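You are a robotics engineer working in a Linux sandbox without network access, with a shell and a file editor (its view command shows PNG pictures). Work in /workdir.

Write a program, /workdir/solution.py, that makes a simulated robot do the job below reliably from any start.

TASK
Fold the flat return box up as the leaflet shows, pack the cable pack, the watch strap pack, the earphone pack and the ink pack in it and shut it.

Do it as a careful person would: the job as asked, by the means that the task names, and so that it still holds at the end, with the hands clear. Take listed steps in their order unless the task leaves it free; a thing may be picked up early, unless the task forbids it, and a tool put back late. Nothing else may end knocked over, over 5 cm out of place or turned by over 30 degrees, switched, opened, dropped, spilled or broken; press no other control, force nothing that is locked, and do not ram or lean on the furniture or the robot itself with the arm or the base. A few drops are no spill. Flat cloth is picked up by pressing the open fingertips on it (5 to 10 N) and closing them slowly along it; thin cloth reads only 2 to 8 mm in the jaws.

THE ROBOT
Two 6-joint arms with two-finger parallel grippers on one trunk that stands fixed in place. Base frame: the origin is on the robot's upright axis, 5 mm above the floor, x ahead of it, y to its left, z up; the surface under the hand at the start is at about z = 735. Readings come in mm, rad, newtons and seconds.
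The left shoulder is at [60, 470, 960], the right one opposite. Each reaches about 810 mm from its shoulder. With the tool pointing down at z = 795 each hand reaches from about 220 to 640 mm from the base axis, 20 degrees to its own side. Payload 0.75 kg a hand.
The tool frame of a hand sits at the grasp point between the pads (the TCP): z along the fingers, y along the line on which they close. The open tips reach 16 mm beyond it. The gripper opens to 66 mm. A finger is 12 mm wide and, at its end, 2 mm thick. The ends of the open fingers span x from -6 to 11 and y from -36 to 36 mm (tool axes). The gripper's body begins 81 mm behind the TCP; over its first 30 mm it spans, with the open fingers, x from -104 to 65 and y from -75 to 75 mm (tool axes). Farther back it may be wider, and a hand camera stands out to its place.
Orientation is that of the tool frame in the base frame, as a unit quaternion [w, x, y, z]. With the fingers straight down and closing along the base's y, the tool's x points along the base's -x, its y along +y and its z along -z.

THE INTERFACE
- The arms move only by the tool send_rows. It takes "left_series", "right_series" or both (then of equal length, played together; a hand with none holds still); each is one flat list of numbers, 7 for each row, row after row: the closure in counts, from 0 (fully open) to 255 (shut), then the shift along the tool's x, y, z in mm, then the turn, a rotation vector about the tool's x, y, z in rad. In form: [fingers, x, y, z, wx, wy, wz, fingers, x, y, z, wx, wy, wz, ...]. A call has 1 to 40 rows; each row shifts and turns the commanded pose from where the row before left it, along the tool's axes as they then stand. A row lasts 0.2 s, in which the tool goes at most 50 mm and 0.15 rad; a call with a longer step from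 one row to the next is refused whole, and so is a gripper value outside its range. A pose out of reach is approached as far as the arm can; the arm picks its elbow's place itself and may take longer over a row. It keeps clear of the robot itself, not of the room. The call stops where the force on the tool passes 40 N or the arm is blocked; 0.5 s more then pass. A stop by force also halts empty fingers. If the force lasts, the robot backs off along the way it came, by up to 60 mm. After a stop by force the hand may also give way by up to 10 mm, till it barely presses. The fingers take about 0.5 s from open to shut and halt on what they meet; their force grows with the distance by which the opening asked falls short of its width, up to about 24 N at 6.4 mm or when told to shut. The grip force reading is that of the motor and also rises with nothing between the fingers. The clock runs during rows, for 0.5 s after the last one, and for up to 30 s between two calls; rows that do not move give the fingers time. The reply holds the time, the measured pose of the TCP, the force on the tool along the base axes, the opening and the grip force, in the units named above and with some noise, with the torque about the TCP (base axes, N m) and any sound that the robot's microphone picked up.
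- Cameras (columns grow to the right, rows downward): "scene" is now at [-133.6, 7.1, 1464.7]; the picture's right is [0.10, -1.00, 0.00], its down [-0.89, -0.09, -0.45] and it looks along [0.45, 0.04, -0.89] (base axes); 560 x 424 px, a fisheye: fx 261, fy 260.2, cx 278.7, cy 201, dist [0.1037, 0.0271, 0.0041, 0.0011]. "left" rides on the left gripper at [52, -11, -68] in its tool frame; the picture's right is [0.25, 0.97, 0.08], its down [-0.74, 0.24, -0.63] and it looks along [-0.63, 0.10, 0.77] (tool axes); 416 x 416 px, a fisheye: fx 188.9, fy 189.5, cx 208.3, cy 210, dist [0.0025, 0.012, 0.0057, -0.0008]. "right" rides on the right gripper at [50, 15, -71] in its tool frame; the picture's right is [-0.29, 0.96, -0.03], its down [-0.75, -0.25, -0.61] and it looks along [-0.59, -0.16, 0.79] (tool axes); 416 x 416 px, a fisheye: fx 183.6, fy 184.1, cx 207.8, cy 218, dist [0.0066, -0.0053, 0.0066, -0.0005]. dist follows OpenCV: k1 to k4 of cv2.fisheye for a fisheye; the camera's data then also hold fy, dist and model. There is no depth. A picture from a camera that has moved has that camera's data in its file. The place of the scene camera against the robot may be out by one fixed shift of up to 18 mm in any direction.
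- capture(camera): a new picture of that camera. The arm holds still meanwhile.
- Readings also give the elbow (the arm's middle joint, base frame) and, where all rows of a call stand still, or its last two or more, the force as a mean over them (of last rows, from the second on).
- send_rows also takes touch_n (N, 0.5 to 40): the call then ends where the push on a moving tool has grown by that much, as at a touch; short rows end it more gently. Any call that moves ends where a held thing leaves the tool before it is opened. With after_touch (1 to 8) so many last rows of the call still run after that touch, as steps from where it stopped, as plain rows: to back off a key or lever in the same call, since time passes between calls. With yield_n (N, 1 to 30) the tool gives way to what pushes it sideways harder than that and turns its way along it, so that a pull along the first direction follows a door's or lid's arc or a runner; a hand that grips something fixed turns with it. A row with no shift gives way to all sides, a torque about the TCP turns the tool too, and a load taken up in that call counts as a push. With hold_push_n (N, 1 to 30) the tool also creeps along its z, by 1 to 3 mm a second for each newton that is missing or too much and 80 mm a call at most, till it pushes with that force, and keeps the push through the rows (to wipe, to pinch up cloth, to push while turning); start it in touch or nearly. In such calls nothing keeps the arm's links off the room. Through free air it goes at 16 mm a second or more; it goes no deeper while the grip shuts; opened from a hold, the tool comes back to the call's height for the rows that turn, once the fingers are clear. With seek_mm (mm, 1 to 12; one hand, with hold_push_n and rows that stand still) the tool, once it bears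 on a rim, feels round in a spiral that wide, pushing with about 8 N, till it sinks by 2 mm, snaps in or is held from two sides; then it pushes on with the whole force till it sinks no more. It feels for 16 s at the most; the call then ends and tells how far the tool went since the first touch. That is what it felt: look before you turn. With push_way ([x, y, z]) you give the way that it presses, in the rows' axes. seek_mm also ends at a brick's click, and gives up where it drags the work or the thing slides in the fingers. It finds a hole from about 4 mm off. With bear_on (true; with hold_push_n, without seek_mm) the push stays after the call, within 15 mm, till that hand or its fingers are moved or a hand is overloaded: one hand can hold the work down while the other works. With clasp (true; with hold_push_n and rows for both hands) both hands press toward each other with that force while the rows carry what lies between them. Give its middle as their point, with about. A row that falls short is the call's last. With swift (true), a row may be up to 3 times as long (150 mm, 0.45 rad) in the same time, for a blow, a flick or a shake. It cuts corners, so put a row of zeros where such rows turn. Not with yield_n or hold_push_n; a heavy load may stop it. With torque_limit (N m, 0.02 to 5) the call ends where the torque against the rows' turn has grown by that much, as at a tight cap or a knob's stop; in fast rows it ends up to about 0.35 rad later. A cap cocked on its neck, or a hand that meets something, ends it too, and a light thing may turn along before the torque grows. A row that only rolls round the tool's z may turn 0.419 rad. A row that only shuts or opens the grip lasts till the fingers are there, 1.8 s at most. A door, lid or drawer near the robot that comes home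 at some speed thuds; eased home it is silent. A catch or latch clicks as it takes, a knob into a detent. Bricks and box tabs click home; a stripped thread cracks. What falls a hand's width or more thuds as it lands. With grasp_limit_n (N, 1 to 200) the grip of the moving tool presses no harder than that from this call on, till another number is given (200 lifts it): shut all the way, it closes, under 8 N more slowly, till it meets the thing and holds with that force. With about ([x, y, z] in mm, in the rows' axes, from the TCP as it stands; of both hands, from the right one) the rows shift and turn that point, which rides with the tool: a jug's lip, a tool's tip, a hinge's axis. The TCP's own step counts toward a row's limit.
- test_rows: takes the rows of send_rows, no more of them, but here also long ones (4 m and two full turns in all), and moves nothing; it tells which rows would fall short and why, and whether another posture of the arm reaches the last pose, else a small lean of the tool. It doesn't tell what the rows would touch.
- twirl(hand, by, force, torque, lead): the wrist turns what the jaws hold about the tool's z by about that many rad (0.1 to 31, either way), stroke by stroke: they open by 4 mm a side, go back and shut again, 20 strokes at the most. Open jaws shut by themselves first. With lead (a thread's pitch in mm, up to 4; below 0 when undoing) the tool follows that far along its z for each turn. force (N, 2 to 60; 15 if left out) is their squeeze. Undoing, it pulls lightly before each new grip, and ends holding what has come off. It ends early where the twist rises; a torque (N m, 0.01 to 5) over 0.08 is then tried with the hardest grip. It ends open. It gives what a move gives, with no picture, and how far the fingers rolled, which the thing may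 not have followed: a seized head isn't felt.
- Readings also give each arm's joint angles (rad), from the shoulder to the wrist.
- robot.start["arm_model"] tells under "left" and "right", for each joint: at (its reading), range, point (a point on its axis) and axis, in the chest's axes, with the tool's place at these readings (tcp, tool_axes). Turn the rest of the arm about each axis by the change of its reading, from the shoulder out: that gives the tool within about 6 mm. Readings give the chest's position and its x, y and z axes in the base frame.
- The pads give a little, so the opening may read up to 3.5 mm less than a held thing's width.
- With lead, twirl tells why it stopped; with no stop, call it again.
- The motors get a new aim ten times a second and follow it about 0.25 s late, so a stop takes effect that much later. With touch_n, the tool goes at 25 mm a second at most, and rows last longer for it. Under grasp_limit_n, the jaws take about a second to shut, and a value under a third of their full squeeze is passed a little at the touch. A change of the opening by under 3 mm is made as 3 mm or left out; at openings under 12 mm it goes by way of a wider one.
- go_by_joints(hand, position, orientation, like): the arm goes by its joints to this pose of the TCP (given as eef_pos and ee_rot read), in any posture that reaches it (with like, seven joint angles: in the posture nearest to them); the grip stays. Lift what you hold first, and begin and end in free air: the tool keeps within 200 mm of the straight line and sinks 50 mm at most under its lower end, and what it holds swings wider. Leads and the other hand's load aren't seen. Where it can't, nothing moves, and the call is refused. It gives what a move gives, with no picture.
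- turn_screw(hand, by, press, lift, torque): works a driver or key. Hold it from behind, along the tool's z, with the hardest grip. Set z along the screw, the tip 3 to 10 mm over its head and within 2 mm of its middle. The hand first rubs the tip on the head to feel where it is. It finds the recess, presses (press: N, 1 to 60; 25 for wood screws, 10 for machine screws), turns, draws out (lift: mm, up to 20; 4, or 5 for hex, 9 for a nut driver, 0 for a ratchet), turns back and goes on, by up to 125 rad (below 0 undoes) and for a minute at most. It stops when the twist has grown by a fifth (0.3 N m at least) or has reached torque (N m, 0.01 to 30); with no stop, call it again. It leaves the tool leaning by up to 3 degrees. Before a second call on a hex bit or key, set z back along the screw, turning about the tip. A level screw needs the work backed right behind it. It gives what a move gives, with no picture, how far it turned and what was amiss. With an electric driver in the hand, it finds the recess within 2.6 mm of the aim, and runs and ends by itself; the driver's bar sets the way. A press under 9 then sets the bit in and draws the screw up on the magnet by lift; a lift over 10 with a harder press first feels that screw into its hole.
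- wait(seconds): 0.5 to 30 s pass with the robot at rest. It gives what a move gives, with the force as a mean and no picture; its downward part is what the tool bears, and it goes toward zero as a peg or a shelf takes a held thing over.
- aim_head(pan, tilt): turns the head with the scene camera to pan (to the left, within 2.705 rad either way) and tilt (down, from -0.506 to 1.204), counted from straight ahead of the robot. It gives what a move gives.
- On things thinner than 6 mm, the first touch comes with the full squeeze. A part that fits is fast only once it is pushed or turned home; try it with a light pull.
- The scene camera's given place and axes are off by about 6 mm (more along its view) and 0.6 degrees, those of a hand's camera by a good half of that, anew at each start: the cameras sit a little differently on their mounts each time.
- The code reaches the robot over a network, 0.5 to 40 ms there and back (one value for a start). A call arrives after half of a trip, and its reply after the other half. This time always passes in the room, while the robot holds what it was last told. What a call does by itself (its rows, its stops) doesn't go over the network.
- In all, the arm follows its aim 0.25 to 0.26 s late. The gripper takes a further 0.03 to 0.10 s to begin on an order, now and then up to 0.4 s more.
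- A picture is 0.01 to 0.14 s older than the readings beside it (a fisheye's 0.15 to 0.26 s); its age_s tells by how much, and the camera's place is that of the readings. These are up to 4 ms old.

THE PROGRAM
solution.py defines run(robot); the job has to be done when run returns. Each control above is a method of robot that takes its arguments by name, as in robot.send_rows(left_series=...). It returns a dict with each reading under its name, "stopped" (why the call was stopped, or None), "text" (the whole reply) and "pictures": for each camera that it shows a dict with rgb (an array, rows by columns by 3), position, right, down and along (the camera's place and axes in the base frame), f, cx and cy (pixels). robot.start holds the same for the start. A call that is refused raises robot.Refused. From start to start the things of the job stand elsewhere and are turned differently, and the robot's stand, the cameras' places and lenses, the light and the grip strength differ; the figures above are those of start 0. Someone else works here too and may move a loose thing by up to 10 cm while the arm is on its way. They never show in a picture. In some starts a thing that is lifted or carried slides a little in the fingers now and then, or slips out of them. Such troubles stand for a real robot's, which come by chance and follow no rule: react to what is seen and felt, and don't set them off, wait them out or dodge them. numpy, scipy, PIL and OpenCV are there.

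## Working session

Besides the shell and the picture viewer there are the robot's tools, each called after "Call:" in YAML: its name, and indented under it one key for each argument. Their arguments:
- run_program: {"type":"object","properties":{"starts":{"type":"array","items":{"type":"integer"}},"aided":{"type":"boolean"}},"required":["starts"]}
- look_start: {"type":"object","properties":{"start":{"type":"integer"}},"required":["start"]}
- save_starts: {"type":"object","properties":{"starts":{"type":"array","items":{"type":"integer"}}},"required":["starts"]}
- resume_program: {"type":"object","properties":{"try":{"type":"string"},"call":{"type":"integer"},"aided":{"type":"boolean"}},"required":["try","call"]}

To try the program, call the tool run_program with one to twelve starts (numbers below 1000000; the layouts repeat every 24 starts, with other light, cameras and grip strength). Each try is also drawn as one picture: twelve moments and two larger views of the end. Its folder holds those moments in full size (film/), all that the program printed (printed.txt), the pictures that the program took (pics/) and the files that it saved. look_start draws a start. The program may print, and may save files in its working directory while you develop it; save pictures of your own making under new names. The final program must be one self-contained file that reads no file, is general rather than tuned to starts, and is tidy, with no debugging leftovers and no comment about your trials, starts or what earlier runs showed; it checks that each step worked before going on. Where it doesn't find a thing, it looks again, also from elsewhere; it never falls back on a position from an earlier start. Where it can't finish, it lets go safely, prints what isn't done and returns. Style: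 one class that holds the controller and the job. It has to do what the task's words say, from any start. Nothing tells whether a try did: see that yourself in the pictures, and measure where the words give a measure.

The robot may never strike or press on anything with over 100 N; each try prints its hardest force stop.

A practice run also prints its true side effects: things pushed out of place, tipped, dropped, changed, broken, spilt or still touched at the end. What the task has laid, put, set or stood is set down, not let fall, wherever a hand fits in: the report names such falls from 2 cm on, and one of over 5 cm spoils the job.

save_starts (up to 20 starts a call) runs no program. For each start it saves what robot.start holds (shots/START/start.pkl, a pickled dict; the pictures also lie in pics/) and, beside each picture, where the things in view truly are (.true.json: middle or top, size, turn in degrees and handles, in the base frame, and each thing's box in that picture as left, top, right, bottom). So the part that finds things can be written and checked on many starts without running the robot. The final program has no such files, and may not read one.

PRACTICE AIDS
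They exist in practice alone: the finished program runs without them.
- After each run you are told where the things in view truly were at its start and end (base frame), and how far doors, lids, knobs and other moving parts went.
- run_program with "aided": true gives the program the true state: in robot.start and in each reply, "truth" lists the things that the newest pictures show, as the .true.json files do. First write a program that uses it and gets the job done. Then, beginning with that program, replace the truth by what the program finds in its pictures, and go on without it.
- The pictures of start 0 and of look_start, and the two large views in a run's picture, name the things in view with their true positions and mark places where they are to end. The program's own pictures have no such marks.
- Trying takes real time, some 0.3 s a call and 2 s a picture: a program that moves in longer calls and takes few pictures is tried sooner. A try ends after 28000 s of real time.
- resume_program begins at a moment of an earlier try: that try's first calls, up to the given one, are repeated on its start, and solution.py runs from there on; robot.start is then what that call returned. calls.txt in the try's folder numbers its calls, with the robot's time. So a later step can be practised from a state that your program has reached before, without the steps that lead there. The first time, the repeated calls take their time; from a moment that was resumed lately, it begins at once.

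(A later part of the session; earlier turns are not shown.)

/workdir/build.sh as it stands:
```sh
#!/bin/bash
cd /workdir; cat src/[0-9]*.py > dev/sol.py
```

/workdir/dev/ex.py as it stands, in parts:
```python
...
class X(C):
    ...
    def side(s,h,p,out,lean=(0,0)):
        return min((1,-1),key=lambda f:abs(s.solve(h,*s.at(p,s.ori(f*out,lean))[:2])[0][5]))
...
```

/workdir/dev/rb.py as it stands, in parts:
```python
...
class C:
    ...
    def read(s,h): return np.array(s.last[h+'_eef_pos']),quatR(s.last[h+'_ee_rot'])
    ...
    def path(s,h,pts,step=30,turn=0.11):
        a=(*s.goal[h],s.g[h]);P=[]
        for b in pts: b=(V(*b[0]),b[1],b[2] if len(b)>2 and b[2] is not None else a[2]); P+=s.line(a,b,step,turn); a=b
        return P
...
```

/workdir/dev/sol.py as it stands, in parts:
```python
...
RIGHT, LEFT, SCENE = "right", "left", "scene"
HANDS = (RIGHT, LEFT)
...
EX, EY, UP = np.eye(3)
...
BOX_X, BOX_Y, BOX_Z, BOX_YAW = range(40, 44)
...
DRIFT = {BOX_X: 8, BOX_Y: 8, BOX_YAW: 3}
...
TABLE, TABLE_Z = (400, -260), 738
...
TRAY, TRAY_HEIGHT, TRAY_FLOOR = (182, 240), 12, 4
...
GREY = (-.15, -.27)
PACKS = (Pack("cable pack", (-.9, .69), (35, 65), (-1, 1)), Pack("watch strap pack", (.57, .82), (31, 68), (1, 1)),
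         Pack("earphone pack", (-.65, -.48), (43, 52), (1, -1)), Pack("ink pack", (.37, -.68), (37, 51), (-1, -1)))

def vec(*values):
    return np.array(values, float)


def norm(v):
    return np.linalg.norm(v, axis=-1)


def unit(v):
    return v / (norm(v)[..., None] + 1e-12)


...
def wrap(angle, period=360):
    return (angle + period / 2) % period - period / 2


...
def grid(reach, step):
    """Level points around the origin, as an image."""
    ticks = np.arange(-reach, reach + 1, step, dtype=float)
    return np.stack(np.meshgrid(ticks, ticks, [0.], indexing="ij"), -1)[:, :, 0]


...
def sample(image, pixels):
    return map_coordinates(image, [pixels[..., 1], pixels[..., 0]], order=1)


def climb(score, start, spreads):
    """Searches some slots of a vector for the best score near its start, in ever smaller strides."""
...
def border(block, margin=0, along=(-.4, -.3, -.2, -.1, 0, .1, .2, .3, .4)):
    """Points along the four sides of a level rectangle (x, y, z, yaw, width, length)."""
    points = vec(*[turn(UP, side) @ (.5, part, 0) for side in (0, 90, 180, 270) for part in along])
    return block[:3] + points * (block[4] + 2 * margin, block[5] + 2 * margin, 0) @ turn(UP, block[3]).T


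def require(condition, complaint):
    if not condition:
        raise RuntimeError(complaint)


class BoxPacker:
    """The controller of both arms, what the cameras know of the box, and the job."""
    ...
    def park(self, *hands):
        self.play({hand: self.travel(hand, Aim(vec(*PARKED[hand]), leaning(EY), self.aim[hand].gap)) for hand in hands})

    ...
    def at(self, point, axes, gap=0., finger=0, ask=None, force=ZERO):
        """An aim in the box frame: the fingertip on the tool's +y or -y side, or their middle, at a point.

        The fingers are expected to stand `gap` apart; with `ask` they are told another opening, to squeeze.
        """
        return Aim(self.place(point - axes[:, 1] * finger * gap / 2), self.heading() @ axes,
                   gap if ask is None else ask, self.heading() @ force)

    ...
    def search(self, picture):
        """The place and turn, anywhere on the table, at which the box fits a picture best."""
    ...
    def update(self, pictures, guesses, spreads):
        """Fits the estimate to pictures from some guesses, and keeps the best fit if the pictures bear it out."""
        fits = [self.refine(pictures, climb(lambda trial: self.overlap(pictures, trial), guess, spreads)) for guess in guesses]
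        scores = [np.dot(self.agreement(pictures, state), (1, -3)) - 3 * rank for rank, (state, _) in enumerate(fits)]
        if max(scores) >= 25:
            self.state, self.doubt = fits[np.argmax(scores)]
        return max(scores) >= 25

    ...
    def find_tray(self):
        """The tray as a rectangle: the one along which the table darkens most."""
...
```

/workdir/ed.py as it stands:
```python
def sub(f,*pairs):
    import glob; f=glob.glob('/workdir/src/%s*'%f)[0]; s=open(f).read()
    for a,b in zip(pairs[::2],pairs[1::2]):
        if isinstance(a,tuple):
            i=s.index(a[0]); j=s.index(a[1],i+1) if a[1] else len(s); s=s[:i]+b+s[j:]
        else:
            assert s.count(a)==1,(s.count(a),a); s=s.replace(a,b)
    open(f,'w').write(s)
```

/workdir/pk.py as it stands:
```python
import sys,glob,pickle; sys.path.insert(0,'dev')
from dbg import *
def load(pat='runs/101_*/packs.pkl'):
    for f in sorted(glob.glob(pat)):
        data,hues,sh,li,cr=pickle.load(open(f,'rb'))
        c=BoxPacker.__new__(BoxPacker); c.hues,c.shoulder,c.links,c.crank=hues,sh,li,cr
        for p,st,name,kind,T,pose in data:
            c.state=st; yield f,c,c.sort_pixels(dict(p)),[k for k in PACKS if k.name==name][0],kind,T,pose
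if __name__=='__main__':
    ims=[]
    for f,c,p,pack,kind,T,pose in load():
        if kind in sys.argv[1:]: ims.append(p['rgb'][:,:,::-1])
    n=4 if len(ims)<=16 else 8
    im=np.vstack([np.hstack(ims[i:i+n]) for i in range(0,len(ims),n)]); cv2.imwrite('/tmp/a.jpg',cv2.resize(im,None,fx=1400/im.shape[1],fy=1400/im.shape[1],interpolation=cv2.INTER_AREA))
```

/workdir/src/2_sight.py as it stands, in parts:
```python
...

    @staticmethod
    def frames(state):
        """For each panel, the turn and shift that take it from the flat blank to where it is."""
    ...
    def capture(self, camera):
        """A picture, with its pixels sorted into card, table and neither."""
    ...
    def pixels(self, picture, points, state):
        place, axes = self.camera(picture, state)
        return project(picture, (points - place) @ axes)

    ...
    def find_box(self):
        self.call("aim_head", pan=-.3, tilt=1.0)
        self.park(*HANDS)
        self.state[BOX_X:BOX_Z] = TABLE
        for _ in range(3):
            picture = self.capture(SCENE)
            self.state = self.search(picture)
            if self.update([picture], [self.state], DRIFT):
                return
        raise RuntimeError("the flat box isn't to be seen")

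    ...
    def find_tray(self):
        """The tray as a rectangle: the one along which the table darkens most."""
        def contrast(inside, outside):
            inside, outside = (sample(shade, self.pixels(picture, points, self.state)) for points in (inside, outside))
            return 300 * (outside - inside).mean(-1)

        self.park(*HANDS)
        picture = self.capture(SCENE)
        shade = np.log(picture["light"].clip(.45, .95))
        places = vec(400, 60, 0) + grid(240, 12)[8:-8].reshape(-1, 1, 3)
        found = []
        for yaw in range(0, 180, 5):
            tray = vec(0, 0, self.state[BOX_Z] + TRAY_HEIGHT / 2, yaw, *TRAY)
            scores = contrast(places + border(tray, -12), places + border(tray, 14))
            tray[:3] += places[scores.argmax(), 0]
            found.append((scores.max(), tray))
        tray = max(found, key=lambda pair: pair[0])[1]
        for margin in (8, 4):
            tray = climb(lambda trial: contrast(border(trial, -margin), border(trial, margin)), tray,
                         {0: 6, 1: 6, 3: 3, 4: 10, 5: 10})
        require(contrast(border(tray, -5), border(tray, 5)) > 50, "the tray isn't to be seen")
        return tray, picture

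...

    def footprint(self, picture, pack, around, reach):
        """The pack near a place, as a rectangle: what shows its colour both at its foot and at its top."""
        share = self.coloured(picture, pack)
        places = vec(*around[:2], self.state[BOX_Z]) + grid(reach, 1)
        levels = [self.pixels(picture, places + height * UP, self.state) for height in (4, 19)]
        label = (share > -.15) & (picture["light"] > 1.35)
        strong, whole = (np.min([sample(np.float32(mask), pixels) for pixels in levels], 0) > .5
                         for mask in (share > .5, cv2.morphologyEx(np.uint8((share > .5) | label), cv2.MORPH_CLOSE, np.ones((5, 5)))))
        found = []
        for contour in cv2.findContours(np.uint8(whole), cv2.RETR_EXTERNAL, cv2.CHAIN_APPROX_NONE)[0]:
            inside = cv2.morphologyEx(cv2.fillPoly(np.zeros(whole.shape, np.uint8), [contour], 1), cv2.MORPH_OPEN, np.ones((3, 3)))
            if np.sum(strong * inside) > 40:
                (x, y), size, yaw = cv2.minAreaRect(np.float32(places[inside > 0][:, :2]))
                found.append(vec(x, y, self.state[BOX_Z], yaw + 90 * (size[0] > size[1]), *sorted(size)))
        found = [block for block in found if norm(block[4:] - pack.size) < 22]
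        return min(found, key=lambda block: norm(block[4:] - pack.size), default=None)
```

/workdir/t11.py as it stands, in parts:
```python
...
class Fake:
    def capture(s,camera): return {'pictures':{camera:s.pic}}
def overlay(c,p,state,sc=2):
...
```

View /tmp/a.jpg

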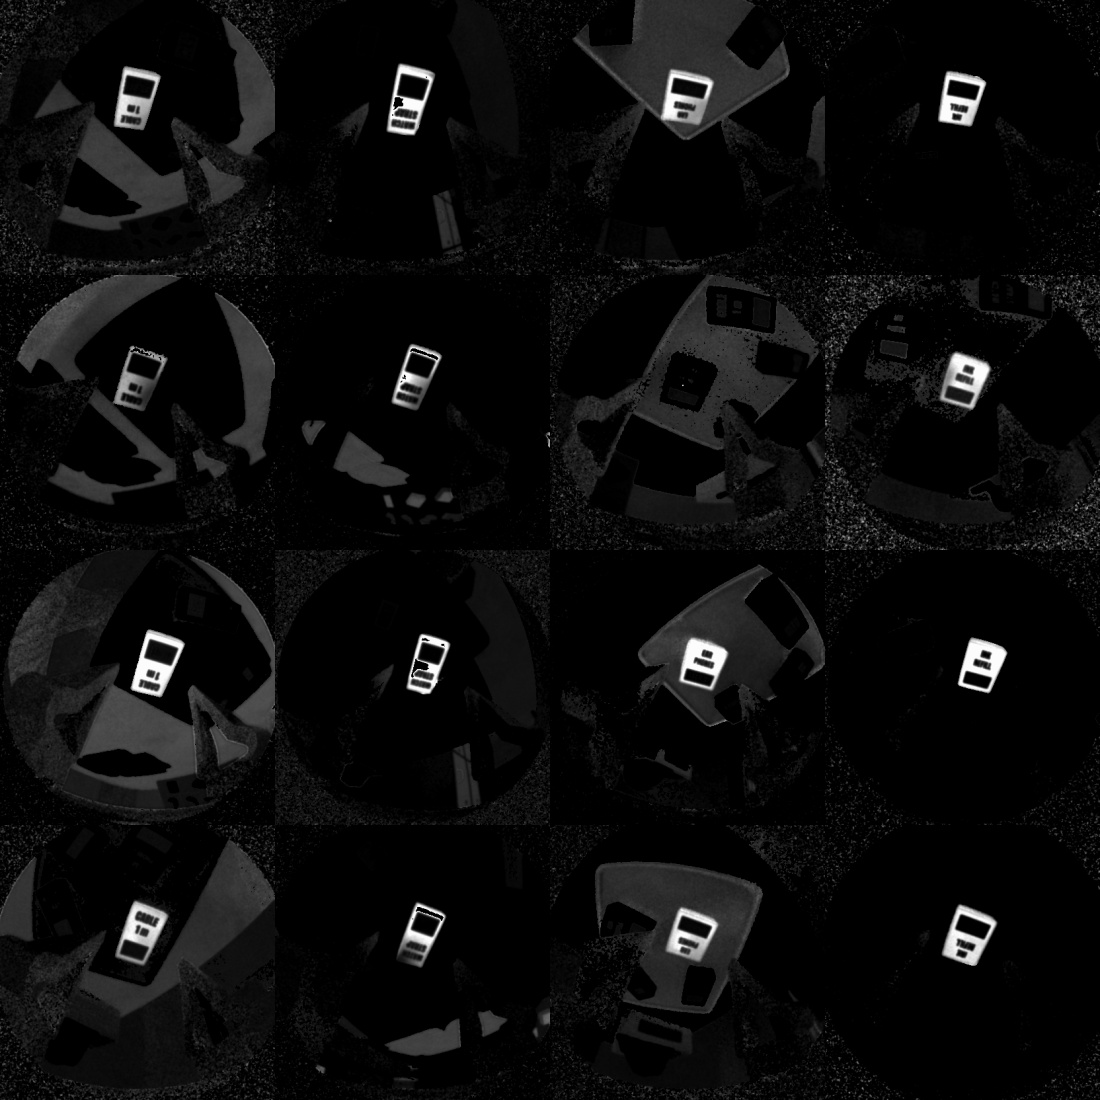

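```bash
cd /workdir && cat > /tmp/e.py <<'E'
import sys; sys.path.insert(0,'/workdir')
from ed import sub
sub(0,'''def require(''','''def find_rectangle(level, places, size, margin):
    """The rectangle of about some size around which a map falls off most, and by how much on each side."""
    def cells(block, out):
        return (border(block, out) - places[0, 0])[:, 1::-1] / step

    def drops(block, out):
        return (sample(level, cells(block, -out)) - sample(level, cells(block, out))).reshape(4, -1).mean(1)

    step = norm(places[0, 1] - places[0, 0])
    half = int((norm(size) / 2 + 2 * margin) / step)
    found = []
    for yaw in range(0, 180, 5):
        block, kernel = vec(*places[half, half], yaw, *size), np.zeros((2 * half + 1, 2 * half + 1))
        for sign in (1, -1):
            np.add.at(kernel.T, tuple(np.int32(cells(block, -sign * margin) + .5).T), sign)
        fit = cv2.filter2D(level, -1, kernel)[half:-half, half:-half]
        found.append((fit.max(), vec(*places[half:-half, half:-half].reshape(-1, 3)[fit.argmax()], yaw, *size)))
    block = max(found, key=lambda pair: pair[0])[1]
    for out in (margin * .65, margin * .35):
        block = climb(lambda trial: 300 * drops(trial, out).mean(), block, {0: margin / 2, 1: margin / 2, 3: 3, 4: margin, 5: margin})
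    return block, drops(block, margin / 2)


def require(''','(-.65, -.48)','(-.5, -.55)','(-.9, .69)','(-.9, .6)','(.57, .82)','(.5, .9)')
sub(2,('''        def contrast(inside, outside):''','''        return tray, picture'''),'''        self.park(*HANDS)
        picture = self.capture(SCENE)
        places = vec(400, 60, self.state[BOX_Z] + TRAY_HEIGHT / 2) + grid(420, 3)[32:-32]
        shade = sample(-np.log(picture["light"].clip(.45, .95)), self.pixels(picture, places, self.state))
        tray, drops = find_rectangle(shade, places, TRAY, 12)
        require(drops.mean() > .17, "the tray isn't to be seen")
''')
s=open('/workdir/src/2_sight.py').read()
i=s.index('    @staticmethod\n    def coloured')
s=s[:i]+'''    def footprint(self, picture, pack, around, reach):
        """The rectangle near a place that shows a pack's colour at its foot and at its top, and how clear it is."""
        colour = np.dstack([picture["warmth"], picture["yellow"]]) - GREY
        along, across = colour @ unit(vec(*pack.colour)), colour @ unit(vec(-pack.colour[1], pack.colour[0]))
        bright = picture["light"] * np.exp(np.maximum(colour[..., 0], -colour[..., 1]).clip(0))
        share = ((along - .8 * np.abs(across)) / norm(pack.colour)).clip(0, 1) * bright.clip(0, 1)
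        places = vec(*around[:2], self.state[BOX_Z]) + grid(reach + 50, 1.5)
        level = np.min([sample(share, self.pixels(picture, places + z * UP, self.state)) for z in (12, 21)], 0)
        block, drops = find_rectangle(level, places, pack.size, 4)
        return block, np.sort(drops)[:2].mean()
'''
open('/workdir/src/2_sight.py','w').write(s)
E
python /tmp/e.py; sed -n '/def find_tray/,/def footprint/p' src/2_sight.py; ./build.sh; cat > /tmp/t.py <<'E'
import sys; sys.path.insert(0,'/workdir')
from pk import *
np.set_printoptions(precision=1)
R={}
for f,c,p,pack,kind,T,pose in load(*sys.argv[1:]):
    t=T[pack.name]; yaw=t['yaw']+(0 if t['size'][0]<t['size'][1] else 90); t0=time.time()
    b,q=c.footprint(p,pack,vec(*t['centre'])+(20,-13,0),{'scene':250,'over':200}.get(kind,70))
    R.setdefault((f[9:16],pack.name[:5]),[]).append('%s %3.0f %3.0f a%3.0f s%2.0f %2.0f q%.2f'%(kind[0],*(b[:2]-t['centre'][:2]),wrap(b[3]-yaw,180),*(b[4:]-sorted(t['size'][:2])),q))
for k,v in R.items(): print(*k,' | '.join(v))
print(time.time()-t0)
E
python /tmp/t.py
```

```text
    def find_tray(self):
        """The tray as a rectangle: the one along which the table darkens most."""
        self.park(*HANDS)
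        picture = self.capture(SCENE)
        places = vec(400, 60, self.state[BOX_Z] + TRAY_HEIGHT / 2) + grid(420, 3)[32:-32]
        shade = sample(-np.log(picture["light"].clip(.45, .95)), self.pixels(picture, places, self.state))
        tray, drops = find_rectangle(shade, places, TRAY, 12)
        require(drops.mean() > .17, "the tray isn't to be seen")
        return tray, picture

    def footprint(self, picture, pack, around, reach):
start25 cable s   2   2 a  0 s 5  2 q0.21 | r   1   2 a -1 s 5  2 q0.38 | f   3   0 a  0 s 2  3 q0.47 | o   3   3 a  0 s-1  2 q0.10
start25 watch s  -2  -2 a  0 s 3 -7 q0.10 | r  18  15 a -0 s 1 -15 q0.14 | f  -2  -0 a -0 s 1 -8 q0.25 | o   6   6 a  0 s 2 -11 q0.04
start25 earph s  10  -8 a 88 s-10 -8 q0.23 | r   0   4 a -0 s 5  2 q0.42 | f   2   2 a -1 s 4  4 q0.53 | o   0   1 a -1 s 3  7 q0.39
start25 ink p s   2 -10 a 84 s-7 -10 q0.25 | r   3  -8 a-90 s-6 -11 q0.59 | f   2   0 a -0 s 2  2 q0.73 | o   2   2 a -0 s 1  1 q0.69
start28 cable s -48 -65 a 58 s-6 -4 q0.06 | r  -2   5 a  1 s 1 -10 q0.07 | f   2   0 a  1 s 0  0 q0.20 | o  15 -20 a -0 s 0 -5 q0.13
start28 watch s   0   2 a -0 s 3  3 q0.16 | r   0   1 a  0 s 2  1 q0.18 | f   2   1 a -0 s 1  0 q0.33 | o   1   0 a  0 s 2 -3 q0.23
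start28 earph s  -8  -2 a-82 s-8 -7 q0.13 | r  -8  -2 a-89 s-7 -6 q0.19 | f  -8   0 a-90 s-12 -7 q0.39 | o -10  -2 a 89 s-12 -7 q0.18
start28 ink p s  -7   0 a 79 s-7 -12 q0.16 | r  -9  -2 a-89 s-3 -13 q0.41 | f  -8  -1 a 90 s-5 -13 q0.60 | o -10  -0 a-90 s-4 -12 q0.38
start31 cable s  10 -14 a -2 s-2 -27 q0.31 | r  12 -20 a -0 s-3 -8 q0.21 | f  -2   7 a -0 s 1 -15 q0.52 | o  -2   8 a  2 s 1 -17 q0.33
start31 watch s   2   1 a  0 s 4  1 q0.25 | r   2   0 a  0 s 1  1 q0.56 | f   2   1 a  0 s 1  1 q0.62 | o   4   0 a -0 s 3 -2 q0.02
start31 earph s   7   3 a  2 s 5  4 q0.18 | r   4   2 a -2 s 2  3 q0.24 | f   4   2 a  0 s 2  3 q0.36 | o   2  -1 a -1 s 7  3 q0.45
start31 ink p s  -2  11 a-87 s-6 -7 q0.21 | r   0  12 a-90 s-6 -10 q0.46 | f   1  10 a-90 s-4 -13 q0.68 | o   2  11 a 90 s-5 -13 q0.77
start34 cable s   2  -1 a  0 s 3  3 q0.13 | r   4   0 a -0 s 1  0 q0.26 | f   2  -0 a  0 s 1  2 q0.47 | o   2  -2 a -0 s 2  1 q0.63
start34 watch s   0   0 a  2 s 3  3 q0.14 | r   1  -1 a  0 s 1  2 q0.26 | f   2  -4 a  0 s 1  1 q0.30 | o   2  -2 a  1 s 4  1 q0.43
start34 earph s   0   0 a -3 s 4  4 q0.19 | r   2  -0 a  0 s 2  2 q0.60 | f   2   0 a -0 s 2  2 q0.56 | o   2  -2 a  1 s 2 -1 q0.16
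start34 ink p s   0 -12 a 89 s-7 -10 q0.25 | r  -1 -12 a 89 s-6 -12 q0.39 | f   2 -16 a-89 s-9 -13 q0.68 | o   2 -18 a -1 s 0 -25 q0.42
0.43774962425231934
```

```bash
cd /workdir && python - <<'E'
from ed import sub
sub(2,'''        block, drops = find_rectangle(level, places, pack.size, 4)''','''        level = cv2.morphologyEx(level, cv2.MORPH_CLOSE, cv2.getStructuringElement(cv2.MORPH_ELLIPSE, (25, 25)))
        block, drops = find_rectangle(level, places, pack.size, 5)''')
E
./build.sh; python /tmp/t.py
```

```text
start25 cable s   0   2 a  6 s 2  2 q0.26 | r   2   3 a  2 s-3  2 q0.42 | f   3   0 a  0 s 1  2 q0.55 | o   2   2 a  1 s 1  2 q0.07
start25 watch s  -3  -2 a  0 s 3 -8 q0.13 | r  -3  -2 a -0 s 1 -12 q0.34 | f   2   3 a -0 s 1  2 q0.82 | o   7   4 a  0 s-2 -12 q0.01
start25 earph s   5  -5 a-90 s-2  1 q0.14 | r   0   3 a  0 s 5  1 q0.52 | f   1   2 a  0 s 2  2 q0.64 | o   0   2 a  0 s 4  6 q0.52
start25 ink p s  -1   1 a 14 s-1  3 q0.23 | r   2   2 a  0 s-2  2 q0.50 | f   2  -0 a  0 s 2  2 q0.93 | o   2   2 a  0 s 0  0 q0.82
start28 cable s  -0   5 a  0 s 4 -4 q0.07 | r  -2   4 a  2 s 1 -8 q0.11 | f   1   1 a  1 s-0 -2 q0.17 | o   0   1 a  1 s 1 -0 q0.39
start28 watch s   0   1 a  2 s 3  3 q0.20 | r  -1   1 a  1 s 0  0 q0.30 | f   2   1 a -0 s 0  0 q0.41 | o   4  -3 a  0 s 2 -11 q0.34
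start28 earph s  -9  -1 a-86 s-10 -6 q0.14 | r  -8  -2 a-90 s-6 -7 q0.12 | f  -8   0 a-90 s-12 -7 q0.27 | o  -8  -1 a 88 s-10 -7 q0.14
start28 ink p s  -3   1 a  3 s 3 -6 q0.13 | r   4   2 a  0 s 0 -1 q0.29 | f   3   2 a  1 s 2  2 q0.47 | o   4   4 a  1 s 2  2 q0.41
start31 cable s   3   2 a  0 s-2  3 q0.31 | r   3   2 a  0 s-3  0 q0.57 | f   2  -1 a  0 s 1  2 q0.72 | o   2  -0 a -1 s-0  0 q0.48
start31 watch s   3   1 a  0 s 4  1 q0.30 | r   2   0 a  0 s 1  1 q0.74 | f   3   1 a  0 s 1  1 q0.84 | o   6  -0 a  0 s-0 -4 q0.01
start31 earph s   7   3 a  2 s 4  3 q0.21 | r   3   2 a -1 s 2  0 q0.34 | f   3   2 a  0 s 2  2 q0.45 | o   2  -1 a  0 s 6  3 q0.56
start31 ink p s   5   0 a -3 s-2  3 q0.25 | r   4   1 a -0 s-3  2 q0.43 | f   3  -1 a  0 s 2  4 q0.51 | o   3   0 a  0 s 2  3 q0.88
start34 cable s   1  -1 a -1 s 2  3 q0.15 | r   3  -0 a  0 s 1 -0 q0.31 | f   2  -1 a  0 s 1  1 q0.47 | o   2  -1 a  0 s 1  1 q0.66
start34 watch s   0  -0 a  4 s 2  3 q0.18 | r   1  -2 a  1 s 1  0 q0.39 | f   1  -3 a -0 s 1  0 q0.43 | o   2  -2 a  2 s 2  2 q0.54
start34 earph s   0   0 a -4 s 4  4 q0.23 | r   2  -1 a -0 s 3  1 q0.67 | f   2  -0 a  0 s 2  1 q0.69 | o   3  -2 a  2 s 2 -2 q0.20
start34 ink p s  -0 -13 a 86 s-8 -9 q0.24 | r   1  -0 a  1 s-2  2 q0.35 | f   1  -2 a -1 s 1  2 q0.86 | o   1  -2 a -1 s 1  6 q0.49
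0.5832440853118896
```

```bash
cd /workdir && python - <<'E'
from ed import sub
sub(2,'along - .8 * np.abs(across)','along - .5 * np.abs(across)')
E
./build.sh; python /tmp/t.py; cat > /tmp/t2.py <<'E'
import sys; sys.path.insert(0,'/workdir')
from pk import *
import sol
ims=[]; fr=sol.find_rectangle
def spy(level,places,size,m):
    b,d=fr(level,places,size,m); im=cv2.cvtColor(np.uint8(level.clip(0,1)*255),cv2.COLOR_GRAY2BGR)
    for q in (border(b,0,(-.5,))-places[0,0])[:,1::-1]/1.5: cv2.circle(im,tuple(np.int32(q+.5)),1,(0,0,255),-1)
    ims.append(im); return b,d
sol.find_rectangle=spy
for f,c,p,pack,kind,T,pose in load(*sys.argv[1:]): c.footprint(p,pack,vec(*T[pack.name]['centre']),40)
n=8; im=np.vstack([np.hstack(ims[i:i+n]) for i in range(0,len(ims),n)]); cv2.imwrite('/tmp/a.jpg',im)
E
python /tmp/t2.py
```

```text
start25 cable s   0   1 a  6 s 2  2 q0.25 | r   2   3 a  2 s-3  2 q0.41 | f   3   0 a  0 s 2  2 q0.54 | o   2   2 a  2 s 2  3 q0.08
start25 watch s  -3  -2 a  0 s 3 -8 q0.14 | r  -4  -2 a -0 s 1 -13 q0.36 | f   2   3 a -0 s 1  2 q0.83 | o   8   4 a  0 s-3 -12 q0.01
start25 earph s   5  -6 a 89 s-4  1 q0.14 | r   0   3 a  0 s 5  1 q0.52 | f   1   2 a  0 s 2  2 q0.64 | o   0   2 a  0 s 4  6 q0.52
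start25 ink p s  -0   1 a 13 s-1  3 q0.23 | r   0   2 a  0 s 3  2 q0.61 | f   2  -0 a  1 s 2  2 q0.92 | o   2   2 a  0 s 0  2 q0.81
start28 cable s  -2   5 a -0 s 4 -6 q0.07 | r  -2   4 a  2 s 1 -8 q0.13 | f   2   0 a  1 s-0 -0 q0.18 | o   0   1 a  1 s 1 -0 q0.41
start28 watch s   0   1 a  2 s 3  3 q0.22 | r   0   1 a  0 s 2  0 q0.30 | f   2   1 a -0 s 0  0 q0.43 | o   5  -6 a  0 s 2 -17 q0.44
start28 earph s -10  -2 a-86 s-12 -7 q0.16 | r  -8  -2 a-90 s-7 -7 q0.18 | f  -8   0 a-90 s-12 -7 q0.33 | o -11  -2 a 88 s-14 -7 q0.22
start28 ink p s  -1   2 a  2 s 3 -12 q0.13 | r   5   3 a  2 s 0 -1 q0.28 | f   3   2 a  1 s 2  2 q0.46 | o   4   4 a  1 s 2  2 q0.40
start31 cable s   3   2 a -0 s-2  3 q0.31 | r   3   1 a  0 s-3  2 q0.56 | f   2  -1 a  0 s 1  2 q0.71 | o   2  -0 a -1 s-0  0 q0.47
start31 watch s   3   1 a  0 s 4  1 q0.31 | r   2   0 a  0 s 1  1 q0.75 | f   3   1 a  0 s 1  1 q0.85 | o   5   0 a  0 s 1 -3 q0.02
start31 earph s   7   3 a  2 s 4  3 q0.21 | r   3   2 a -1 s 2  0 q0.33 | f   3   2 a  0 s 2  2 q0.44 | o   2  -1 a  0 s 6  3 q0.55
start31 ink p s   5   0 a -3 s-2  3 q0.25 | r   4   1 a -0 s-3  2 q0.43 | f   3  -1 a  0 s 2  4 q0.52 | o   3   0 a  0 s 2  3 q0.87
start34 cable s   2  -1 a -1 s 2  2 q0.15 | r   3  -0 a  0 s 1 -0 q0.30 | f   2  -1 a  0 s 1  1 q0.46 | o   2  -2 a  0 s 1  1 q0.65
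start34 watch s   0  -0 a  4 s 2  3 q0.18 | r   1  -1 a  1 s 1  2 q0.43 | f   1  -3 a -0 s 1  0 q0.44 | o   2  -2 a  2 s 2  2 q0.54
start34 earph s   0   0 a -4 s 4  4 q0.24 | r   2  -1 a -1 s 3  1 q0.67 | f   2  -0 a  0 s 2  1 q0.69 | o   3  -2 a  2 s 2 -2 q0.20
start34 ink p s   0 -13 a-88 s-8 -9 q0.24 | r   1  -0 a  1 s-2  2 q0.36 | f   1  -2 a -1 s 1  2 q0.86 | o   1  -5 a -1 s 2 -0 q0.42
0.6921656131744385
```

View /tmp/a.jpg

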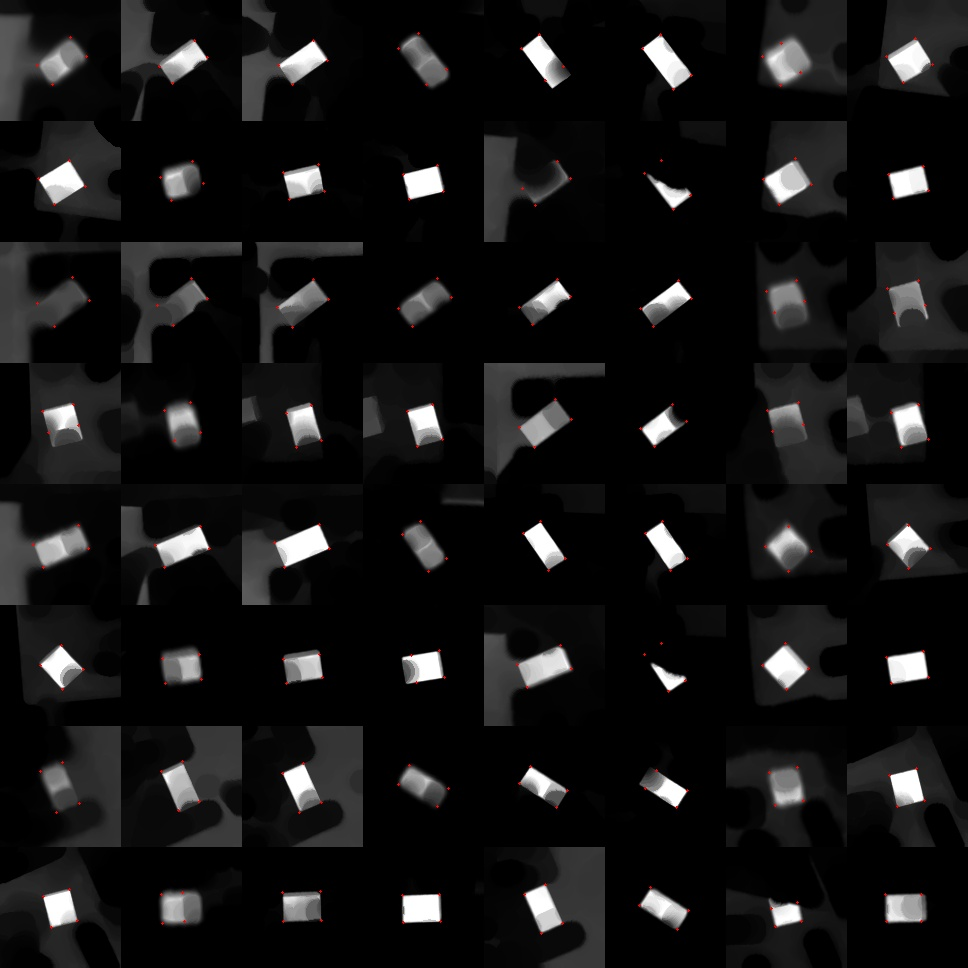

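```bash
cd /workdir && python - <<'E'
from ed import sub
sub(2,'''        level = cv2.morphologyEx(level, cv2.MORPH_CLOSE, cv2.getStructuringElement(cv2.MORPH_ELLIPSE, (25, 25)))
        block, drops = find_rectangle(level, places, pack.size, 5)''','''        for operation, size in ((cv2.MORPH_CLOSE, 25), (cv2.MORPH_TOPHAT, 39)):
            level = cv2.morphologyEx(level, operation, cv2.getStructuringElement(cv2.MORPH_ELLIPSE, (size, size)))
        block, drops = find_rectangle(level / (level + .25), places, pack.size, 4)''')
sub(0,'300 * drops','150 * drops')
E
./build.sh; python /tmp/t.py
```

```text
start25 cable s   2   4 a -2 s 7  6 q0.21 | r   1   2 a  1 s 5  3 q0.46 | f   2   1 a  0 s 3  4 q0.48 | o   2   2 a  2 s 4  4 q0.13
start25 watch s  -6  -4 a  2 s 6 -8 q0.18 | r  -2  -0 a -1 s 2 -7 q0.33 | f  -2  -1 a -0 s 2 -8 q0.35 | o   7   2 a  0 s-3 -7 q0.02
start25 earph s   6  -6 a 90 s-3  3 q0.15 | r   0   4 a -1 s 7  3 q0.57 | f   2   2 a  0 s 4  4 q0.63 | o   0   1 a -1 s 5  9 q0.52
start25 ink p s   2  -9 a 88 s 0 -2 q0.18 | r   1   2 a -1 s 5  2 q0.62 | f   2   0 a  1 s 3  4 q0.67 | o   2   2 a  0 s 4  4 q0.64
start28 cable s -52 -66 a 58 s-4 -5 q0.10 | r  -2   4 a  3 s 2 -6 q0.19 | f   1   1 a  0 s 1  1 q0.30 | o   0   1 a  1 s 3  2 q0.35
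start28 watch s   0   2 a -1 s 7  7 q0.29 | r  -0   1 a  1 s 2  2 q0.46 | f   2   1 a  0 s 2  2 q0.60 | o   2  -2 a  0 s 4 -6 q0.33
start28 earph s  -9  -1 a 86 s-5 -2 q0.14 | r  -8  -2 a-90 s-5 -6 q0.31 | f  -6   2 a-90 s-3 -6 q0.27 | o  -6   0 a 89 s-2 -6 q0.21
start28 ink p s -11   0 a 79 s-2 -6 q0.15 | r  -3   0 a  0 s 2 -4 q0.35 | f   2   2 a  0 s 2  5 q0.56 | o -10  -0 a-86 s-2 -9 q0.25
start31 cable s   1   8 a  3 s 4 -6 q0.14 | r   2   6 a -0 s-1 -6 q0.18 | f   0   4 a  0 s 2 -6 q0.33 | o   0   5 a -1 s 5 -6 q0.24
start31 watch s   3   2 a  0 s 7  5 q0.33 | r   2   0 a  0 s 2  2 q0.71 | f   2   1 a  0 s 2  2 q0.69 | o   4   0 a  0 s 3 -1 q0.03
start31 earph s   1  -1 a 86 s 0  5 q0.15 | r   2   1 a -1 s 4  6 q0.33 | f   2   1 a -0 s 3  6 q0.45 | o   2  -1 a -0 s 9  6 q0.55
start31 ink p s   0  10 a 86 s-2 -1 q0.16 | r   2   1 a -0 s 6  3 q0.56 | f   2   4 a  0 s 3 -4 q0.36 | o   3   0 a  0 s 4  6 q0.68
start34 cable s   2  -1 a -2 s 3  6 q0.20 | r   1  -1 a -0 s 2  5 q0.37 | f   2  -1 a -0 s 1  3 q0.55 | o   2  -2 a -0 s 3  4 q0.60
start34 watch s   0  -0 a  0 s 8  8 q0.27 | r   0  -1 a -0 s 3  3 q0.54 | f   2  -3 a  1 s 2  3 q0.53 | o   2  -2 a  0 s 6  4 q0.55
start34 earph s   1   0 a -3 s10  9 q0.26 | r   2  -0 a  0 s 3  3 q0.62 | f   2  -0 a  0 s 3  4 q0.56 | o   2  -2 a -0 s 5  2 q0.14
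start34 ink p s   0 -14 a 89 s-4 -3 q0.20 | r  -2  -1 a -0 s 4  3 q0.54 | f   2  -2 a -1 s 3  6 q0.65 | o   2 -14 a 89 s-2 -10 q0.28
0.6748230457305908
```

```bash
cd /workdir && python - <<'E'
from ed import sub
sub(2,('''        level = np.min([sample(share''','''        return block, np.sort'''),'''        label = cv2.getStructuringElement(cv2.MORPH_ELLIPSE, (25, 25))
        levels = [cv2.morphologyEx(sample(share, self.pixels(picture, places + height * UP, self.state)), cv2.MORPH_CLOSE, label)
                  for height in (10, 21)]
        block, drops = find_rectangle(np.minimum(*levels), places, pack.size, 4)
''')
E
./build.sh; python /tmp/t.py
```

```text
start25 cable s   1   2 a  5 s 1  1 q0.20 | r   1   2 a  0 s 3  1 q0.38 | f   2   1 a  0 s 2  1 q0.61 | o   2   2 a  2 s-1  2 q0.05
start25 watch s  -2  -2 a  4 s 3 -8 q0.11 | r  -2  -1 a -1 s 1 -10 q0.36 | f  -2  -1 a -0 s 1 -10 q0.47 | o   6   3 a  0 s-3 -9 q0.01
start25 earph s   4   3 a -1 s 3  5 q0.19 | r   0   4 a -0 s 4  1 q0.57 | f   2   2 a -0 s 3  3 q0.65 | o   0   1 a -1 s 3  5 q0.46
start25 ink p s   0   1 a 16 s-3  3 q0.19 | r   1   2 a -1 s 2  1 q0.63 | f   2  -0 a  0 s 1  1 q0.84 | o   2   2 a -0 s 0  1 q0.75
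start28 cable s   0   5 a -0 s 2 -4 q0.06 | r  -0   4 a  2 s 1 -6 q0.11 | f   1   1 a  1 s-1 -2 q0.26 | o   0   1 a  1 s 0  0 q0.38
start28 watch s   0   2 a -1 s 0  3 q0.18 | r   0   2 a  0 s 1  0 q0.36 | f   2   1 a -0 s 0 -1 q0.54 | o   2  -2 a  0 s 1 -7 q0.31
start28 earph s  -4   0 a 86 s-2 -5 q0.09 | r   2   1 a  0 s 2  5 q0.30 | f   3   4 a  0 s 0  0 q0.29 | o  -5  -0 a 89 s-4 -7 q0.15
start28 ink p s   6   4 a-12 s 3 -2 q0.15 | r   4   2 a  1 s 0 -3 q0.46 | f   2   2 a  1 s 1  2 q0.57 | o   4   4 a  1 s 1 -1 q0.46
start31 cable s   2   6 a  0 s-2 -6 q0.15 | r   2   5 a -1 s-4 -6 q0.37 | f   2  -0 a  0 s 1  0 q0.76 | o   1  -1 a  0 s-2  0 q0.41
start31 watch s   4   2 a  0 s 3 -1 q0.27 | r   2   0 a  0 s 1  0 q0.83 | f   2   1 a  0 s 1  0 q0.90 | o   4  -1 a  0 s 0  0 q0.01
start31 earph s   7   3 a  1 s 4  1 q0.19 | r   3   2 a -0 s 2 -1 q0.58 | f   3   2 a -1 s 2  0 q0.66 | o   2  -1 a  0 s 5  3 q0.51
start31 ink p s   6   1 a -6 s-4  2 q0.21 | r   5   2 a  0 s-4  1 q0.42 | f   3  -1 a  0 s 2  3 q0.70 | o   4   0 a  0 s 1  3 q0.82
start34 cable s   1  -2 a -2 s 1  1 q0.12 | r   2  -0 a -0 s 1 -3 q0.43 | f   2  -1 a -0 s 1 -1 q0.57 | o   2  -2 a -0 s 1  1 q0.61
start34 watch s   0   0 a  1 s 2  2 q0.16 | r   0  -2 a  0 s 1  1 q0.60 | f   2  -4 a  0 s 0  1 q0.46 | o   2  -2 a  2 s 2  1 q0.50
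start34 earph s   0   0 a -3 s 4  3 q0.21 | r   2  -0 a  0 s 2  1 q0.67 | f   2   0 a -0 s 2  1 q0.62 | o   2  -2 a  0 s 1 -1 q0.16
start34 ink p s   0 -12 a 89 s-9 -9 q0.20 | r  -1  -1 a  0 s 2  2 q0.42 | f   2  -2 a -1 s 1  3 q0.74 | o   1  -6 a -2 s 2 -2 q0.39
0.6631033420562744
```

```bash
cd /workdir && python - <<'E'
from ed import sub
sub(2,'(25, 25))\n        levels','(37, 37))\n        levels')
sub(0,'(35, 65)','(36, 67)','(31, 68)','(32, 71)','(43, 52)','(42, 52)','(37, 51)','(38, 53)')
E
./build.sh; python /tmp/t.py; ls *.py; ls shots | tr '\n' ' '
```

```text
start25 cable s   2   2 a  5 s 1  1 q0.21 | r   3   4 a -1 s-2  1 q0.34 | f   2   1 a  0 s 1  1 q0.59 | o   1   2 a  3 s 2  2 q0.05
start25 watch s   2   2 a  1 s 3  1 q0.22 | r   2   2 a -1 s 1  1 q0.61 | f   2   2 a  0 s 1  2 q0.88 | o   4   4 a  0 s 1 -6 q0.03
start25 earph s   4   4 a  6 s 2  5 q0.20 | r   3   5 a  0 s-1  1 q0.47 | f   2   2 a  0 s 3  3 q0.65 | o   0   1 a -1 s 3  5 q0.46
start25 ink p s  -0   1 a  6 s 1  2 q0.20 | r   1   2 a -0 s 2  1 q0.63 | f   2  -0 a  0 s 1  1 q0.83 | o   2   2 a -0 s 0  1 q0.75
start28 cable s   2   4 a  2 s 0 -1 q0.04 | r   2   4 a  1 s-4 -2 q0.07 | f   2   1 a  0 s-1 -2 q0.25 | o   0   1 a  0 s 0  0 q0.31
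start28 watch s   1   2 a -1 s 2  3 q0.19 | r   0   2 a  0 s 1  0 q0.37 | f   2   1 a -0 s 0 -1 q0.54 | o   1   0 a -0 s 1 -4 q0.30
start28 earph s  -6  -1 a-82 s-6 -6 q0.10 | r   2   1 a  0 s 2  4 q0.30 | f   3   4 a  0 s 0  0 q0.30 | o  -6  -0 a 89 s-5 -7 q0.15
start28 ink p s   6   4 a -1 s 3 -2 q0.15 | r   4   2 a  1 s 0 -3 q0.45 | f   3   2 a  1 s 1 -1 q0.49 | o   4   4 a  1 s 1 -1 q0.46
start31 cable s   4   2 a -0 s-3  2 q0.27 | r   4   2 a -0 s-4  1 q0.54 | f   2  -0 a -0 s 0  0 q0.74 | o   2  -0 a  1 s-1  0 q0.40
start31 watch s   4   2 a  0 s 3 -1 q0.27 | r   2   0 a  0 s 1  0 q0.82 | f   2   1 a  0 s 1  0 q0.90 | o   2  -1 a -0 s 2  3 q0.02
start31 earph s   7   4 a  3 s 3  1 q0.19 | r   3   2 a -1 s 2 -1 q0.58 | f   3   2 a -1 s 2  0 q0.67 | o   2  -1 a  0 s 5  3 q0.51
start31 ink p s   6   1 a -4 s-4  2 q0.21 | r   5   2 a  0 s-4  1 q0.43 | f   3  -1 a  0 s 2  3 q0.70 | o   3   0 a  0 s 1  3 q0.82
start34 cable s   0  -2 a -2 s 1  0 q0.11 | r   2  -0 a -0 s 1 -3 q0.42 | f   2  -1 a -0 s 1 -1 q0.56 | o   2  -2 a -0 s 1  1 q0.57
start34 watch s   0   0 a  3 s 1  2 q0.16 | r   0  -2 a  0 s 0  1 q0.61 | f   2  -3 a -0 s 0  0 q0.47 | o   2  -2 a  2 s 2  1 q0.51
start34 earph s   0   1 a -4 s 4  3 q0.21 | r   2  -0 a  0 s 2  1 q0.66 | f   2   0 a -0 s 2  1 q0.62 | o   2  -2 a  0 s 1 -2 q0.17
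start34 ink p s   2   0 a  6 s 1  4 q0.22 | r   2  -1 a  0 s-3  1 q0.41 | f   2  -2 a -1 s 1  3 q0.73 | o   1  -6 a  0 s 1 -3 q0.41
0.8084416389465332
ed.py
geo.py
mock.py
mont.py
pk.py
solution.py
t1.py
t10.py
t11.py
t12.py
t13.py
t2.py
t3.py
t4.py
t5.py
t6.py
t7.py
t8.py
t9.py
truth.py
0 1 10 11 12 13 14 15 16 17 18 19 2 20 21 22 23 3 4 5 6 7 8 9 
```

```bash
cd /workdir && grep -l "find_tray\|spot" t*.py; cat t13.py | head -30
```

```text
t13.py
import sys,pickle,time,os; sys.path.insert(0,'dev')
from sol import *; from mont import mont; from t11 import Fake; from truth import load
np.set_printoptions(precision=0,suppress=True,linewidth=200)
def err(b,t,off):
    if b is None: return 'NONE'
    if not t: return '?'
    s=t['size'][:2]; return ' '.join('%d'%round(x) for x in(*(b[:2]-t['centre'][:2]-off[:2]),wrap(b[3]-t['yaw']-90*(s[0]>s[1]),180),*(b[4:]-sorted(s))))
if __name__=='__main__':
  for i in sorted(map(int,os.listdir('shots'))):
    T,S=load(i); r=Fake(); r.start=S; c=BoxPacker(r); b=T['B']; c.state[40:42]=TABLE; c.park=lambda *a:0
    r.pic=S['pictures']['scene']; p=c.capture(SCENE); c.state=c.search(p); ok=c.update([p],c.state,DRIFT); off=c.state[40:43]+1.5*UP-b['centre']
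    t=time.time(); tray,p=c.find_tray(); t1=time.time()
    print(i,err(tray,T.get('goods tray'),off),'||',' | '.join(err(c.footprint(p,k,tray,170),T.get(k.name),off) for k in PACKS))
  print(t1-t,time.time()-t1)
```

```bash
cd /workdir && sed -i 's/c.update(\[p\],c.state,DRIFT)/c.update([p],[c.state],DRIFT)/; s/err(c.footprint(p,k,tray,170),T.get(k.name),off)/(lambda b,q:err(b,T.get(k.name),off)+" q%.2f"%q)(*c.footprint(p,k,tray,220))/' t13.py && python t13.py
```

```text
Traceback (most recent call last):
  File "/workdir/t13.py", line 11, in <module>
    r.pic=S['pictures']['scene']; p=c.capture(SCENE); c.state=c.search(p); ok=c.update([p],[c.state],DRIFT); off=c.state[40:43]+1.5*UP-b['centre']
                                    ~~~~~~~~~^^^^^^^
  File "/workdir/dev/sol.py", line 554, in capture
    picture = dict(self.call("capture", camera=camera)["pictures"][camera], camera=camera)
                   ~~~~~~~~~^^^^^^^^^^^^^^^^^^^^^^^^^^
  File "/workdir/dev/sol.py", line 353, in call
    self.heard += "".join(re.findall("heard:(.*)", reply["text"]))
                                                   ~~~~~^^^^^^^^
KeyError: 'text'
```

```bash
cd /workdir && grep -n "class Fake" -A3 t11.py; sed -i "s/return {'pictures'/return {'text':'','pictures'/" t11.py; python t13.py
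```

```text
4:class Fake:
5-    def capture(s,camera): return {'pictures':{camera:s.pic}}
6-def overlay(c,p,state,sc=2):
7-    im=cv2.resize(p['rgb'][:,:,::-1].copy(),None,fx=sc,fy=sc,interpolation=cv2.INTER_CUBIC)
0 0 0 0 -1 6 || -2 -2 -3 3 2 q0.16 | 0 -2 0 4 2 q0.26 | -2 0 0 7 6 q0.21 | 0 -1 1 6 6 q0.26
1 -5 2 1 3 7 || -3 2 2 3 2 q0.18 | -5 2 2 3 1 q0.21 | 0 5 8 -1 4 q0.14 | -5 1 7 2 3 q0.19
2 0 1 0 1 5 || -2 2 1 -1 0 q0.15 | -2 1 1 1 3 q0.19 | -10 5 -88 -4 -5 q0.13 | -2 1 4 2 5 q0.19
3 2 3 0 2 5 || 1 2 1 3 3 q0.23 | 1 3 -1 3 2 q0.28 | 1 -5 89 -3 3 q0.13 | 7 2 4 4 -3 q0.27
4 ? || 0 0 0 0 2 q0.19 | 0 0 1 1 2 q0.25 | 0 0 -90 -3 -5 q0.12 | 4 2 0 3 -3 q0.22
5 0 2 0 2 10 || 3 5 4 2 -6 q0.22 | -3 3 -2 -3 3 q0.24 | -7 8 -88 -3 -1 q0.12 | 0 6 4 6 0 q0.26
6 0 0 0 2 7 || 0 0 -4 0 2 q0.16 | 0 1 -2 3 2 q0.25 | -7 0 -89 -2 -3 q0.11 | 1 1 0 3 2 q0.33
7 1 2 0 3 7 || 3 2 6 -2 1 q0.17 | 3 3 1 5 4 q0.24 | 3 1 86 -4 0 q0.14 | 2 2 -14 -1 4 q0.17
8 5 -2 -1 3 7 || 5 -1 -2 3 3 q0.25 | 4 0 -2 6 3 q0.28 | 17 -3 -85 -4 -3 q0.17 | 7 1 -1 6 5 q0.31
9 ? || -2 2 -1 0 1 q0.13 | -4 1 0 1 0 q0.18 | 0 2 3 5 3 q0.18 | 1 4 -2 -2 3 q0.22
10 0 0 0 1 5 || 0 0 1 2 2 q0.19 | 0 1 3 -1 3 q0.21 | 0 0 1 4 6 q0.19 | 0 -11 84 -6 -7 q0.14
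11 ? || 6 1 -1 4 3 q0.23 | 2 1 -1 -1 4 q0.12 | 4 1 2 6 7 q0.24 | 4 2 4 4 7 q0.13
12 14 3 1 1 -28 || -1 2 -3 1 4 q0.20 | -1 2 0 4 3 q0.20 | -1 1 -2 5 9 q0.16 | -1 1 4 3 3 q0.27
13 0 0 0 3 6 || 1 1 2 1 -1 q0.15 | 0 -1 1 -2 2 q0.17 | 2 1 -2 4 -1 q0.21 | 0 0 -4 3 3 q0.25
14 1 -1 0 4 5 || 1 2 1 -3 1 q0.13 | 1 0 -1 1 3 q0.17 | 3 0 -2 -1 4 q0.19 | 2 0 -4 2 2 q0.25
15 ? || 3 1 1 1 0 q0.18 | -2 3 -2 1 -6 q0.10 | 13 -1 90 -3 0 q0.13 | 7 4 4 -2 7 q0.25
16 0 0 0 4 6 || 1 1 -1 1 4 q0.15 | 1 1 2 1 1 q0.14 | 1 2 0 -1 5 q0.21 | 1 0 8 -2 3 q0.22
17 ? || 4 1 -3 1 3 q0.21 | 3 0 0 -2 1 q0.17 | 6 1 -4 4 6 q0.18 | 4 0 -2 6 6 q0.22
18 -3 -1 1 0 5 || -3 0 0 2 0 q0.19 | -3 0 0 0 1 q0.12 | -10 1 -82 -6 -4 q0.15 | -10 -3 86 -8 -11 q0.17
19 -2 1 0 7 1 || -1 1 -2 0 -2 q0.18 | -4 1 0 2 2 q0.29 | -1 8 -4 -1 -4 q0.13 | 0 4 7 4 1 q0.28
20 ? || 3 2 2 3 -3 q0.25 | 0 4 -2 3 4 q0.26 | -4 5 -88 4 -1 q0.14 | 3 1 -3 1 5 q0.21
21 2 1 0 3 6 || 1 0 1 0 -4 q0.09 | 1 1 1 0 3 q0.14 | 5 2 7 5 4 q0.13 | 3 2 5 2 2 q0.16
22 -1 -1 0 2 6 || 2 0 1 0 -4 q0.10 | 1 -1 3 3 2 q0.17 | 2 0 4 -1 4 q0.23 | 0 0 0 2 3 q0.15
23 8 0 0 -1 -14 || -1 -1 1 3 1 q0.15 | -3 0 -5 -1 2 q0.19 | 0 -1 6 3 6 q0.19 | 0 0 1 4 2 q0.17
0.4272632598876953 3.361149549484253
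```

```bash
cd /workdir && cat > /tmp/t3.py <<'E'
import sys; sys.path.insert(0,'/workdir')
from t13 import *
import sol
ims=[]; fr=sol.find_rectangle
def spy(level,places,size,m):
    b,d=fr(level,places,size,m); im=cv2.cvtColor(np.uint8(level.clip(0,1)*255),cv2.COLOR_GRAY2BGR)
    for q in (border(b,0,(-.5,))-places[0,0])[:,1::-1]/3: cv2.circle(im,tuple(np.int32(q+.5)),2,(0,0,255),-1)
    ims.append(im); print(d.round(2)*100,end=' '); return b,d
sol.find_rectangle=spy
for i in (12,23,1,8,19,4,9,11):
    T,S=load(i); r=Fake(); r.start=S; c=BoxPacker(r); b=T['B']; c.state[40:42]=TABLE; c.park=lambda *a:0
    r.pic=S['pictures']['scene']; p=c.capture(SCENE); c.state=c.search(p); ok=c.update([p],[c.state],DRIFT); off=c.state[40:43]+1.5*UP-b['centre']
    tray,p=c.find_tray(); print(i,tray,T.get('goods tray',{}).get('size'))
n=4; cv2.imwrite('/tmp/a.jpg',np.vstack([np.hstack(ims[i:i+n]) for i in range(0,len(ims),n)]))
E
python /tmp/t3.py
```

```text
[59.  3. 48. 47.] 12 [352. 140. 749. 100. 170. 225.] [169.0, 253.0, 12.0]
[67.  2. 53. 54.] 23 [430.  88. 756.  89. 176. 243.] [177.0, 257.0, 11.0]
[54. 49. 40. 53.] 1 [427.  87. 750.  83. 179. 249.] [176.0, 242.0, 12.0]
[55. 57. 47. 57.] 8 [382. 135. 747. 117. 170. 234.] [167.0, 227.0, 12.0]
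[69. 61. 66. 74.] 19 [406. 198. 756. 167. 182. 258.] [175.0, 257.0, 12.0]
[71.  4. 56. 62.] 4 [362. 130. 743.  92. 176. 237.] None
[62. 43. 46. 52.] 9 [354. 144. 745.  89. 179. 234.] None
[41. 49. 41. 42.] 11 [367.  39. 754.   4. 170. 240.] None
```

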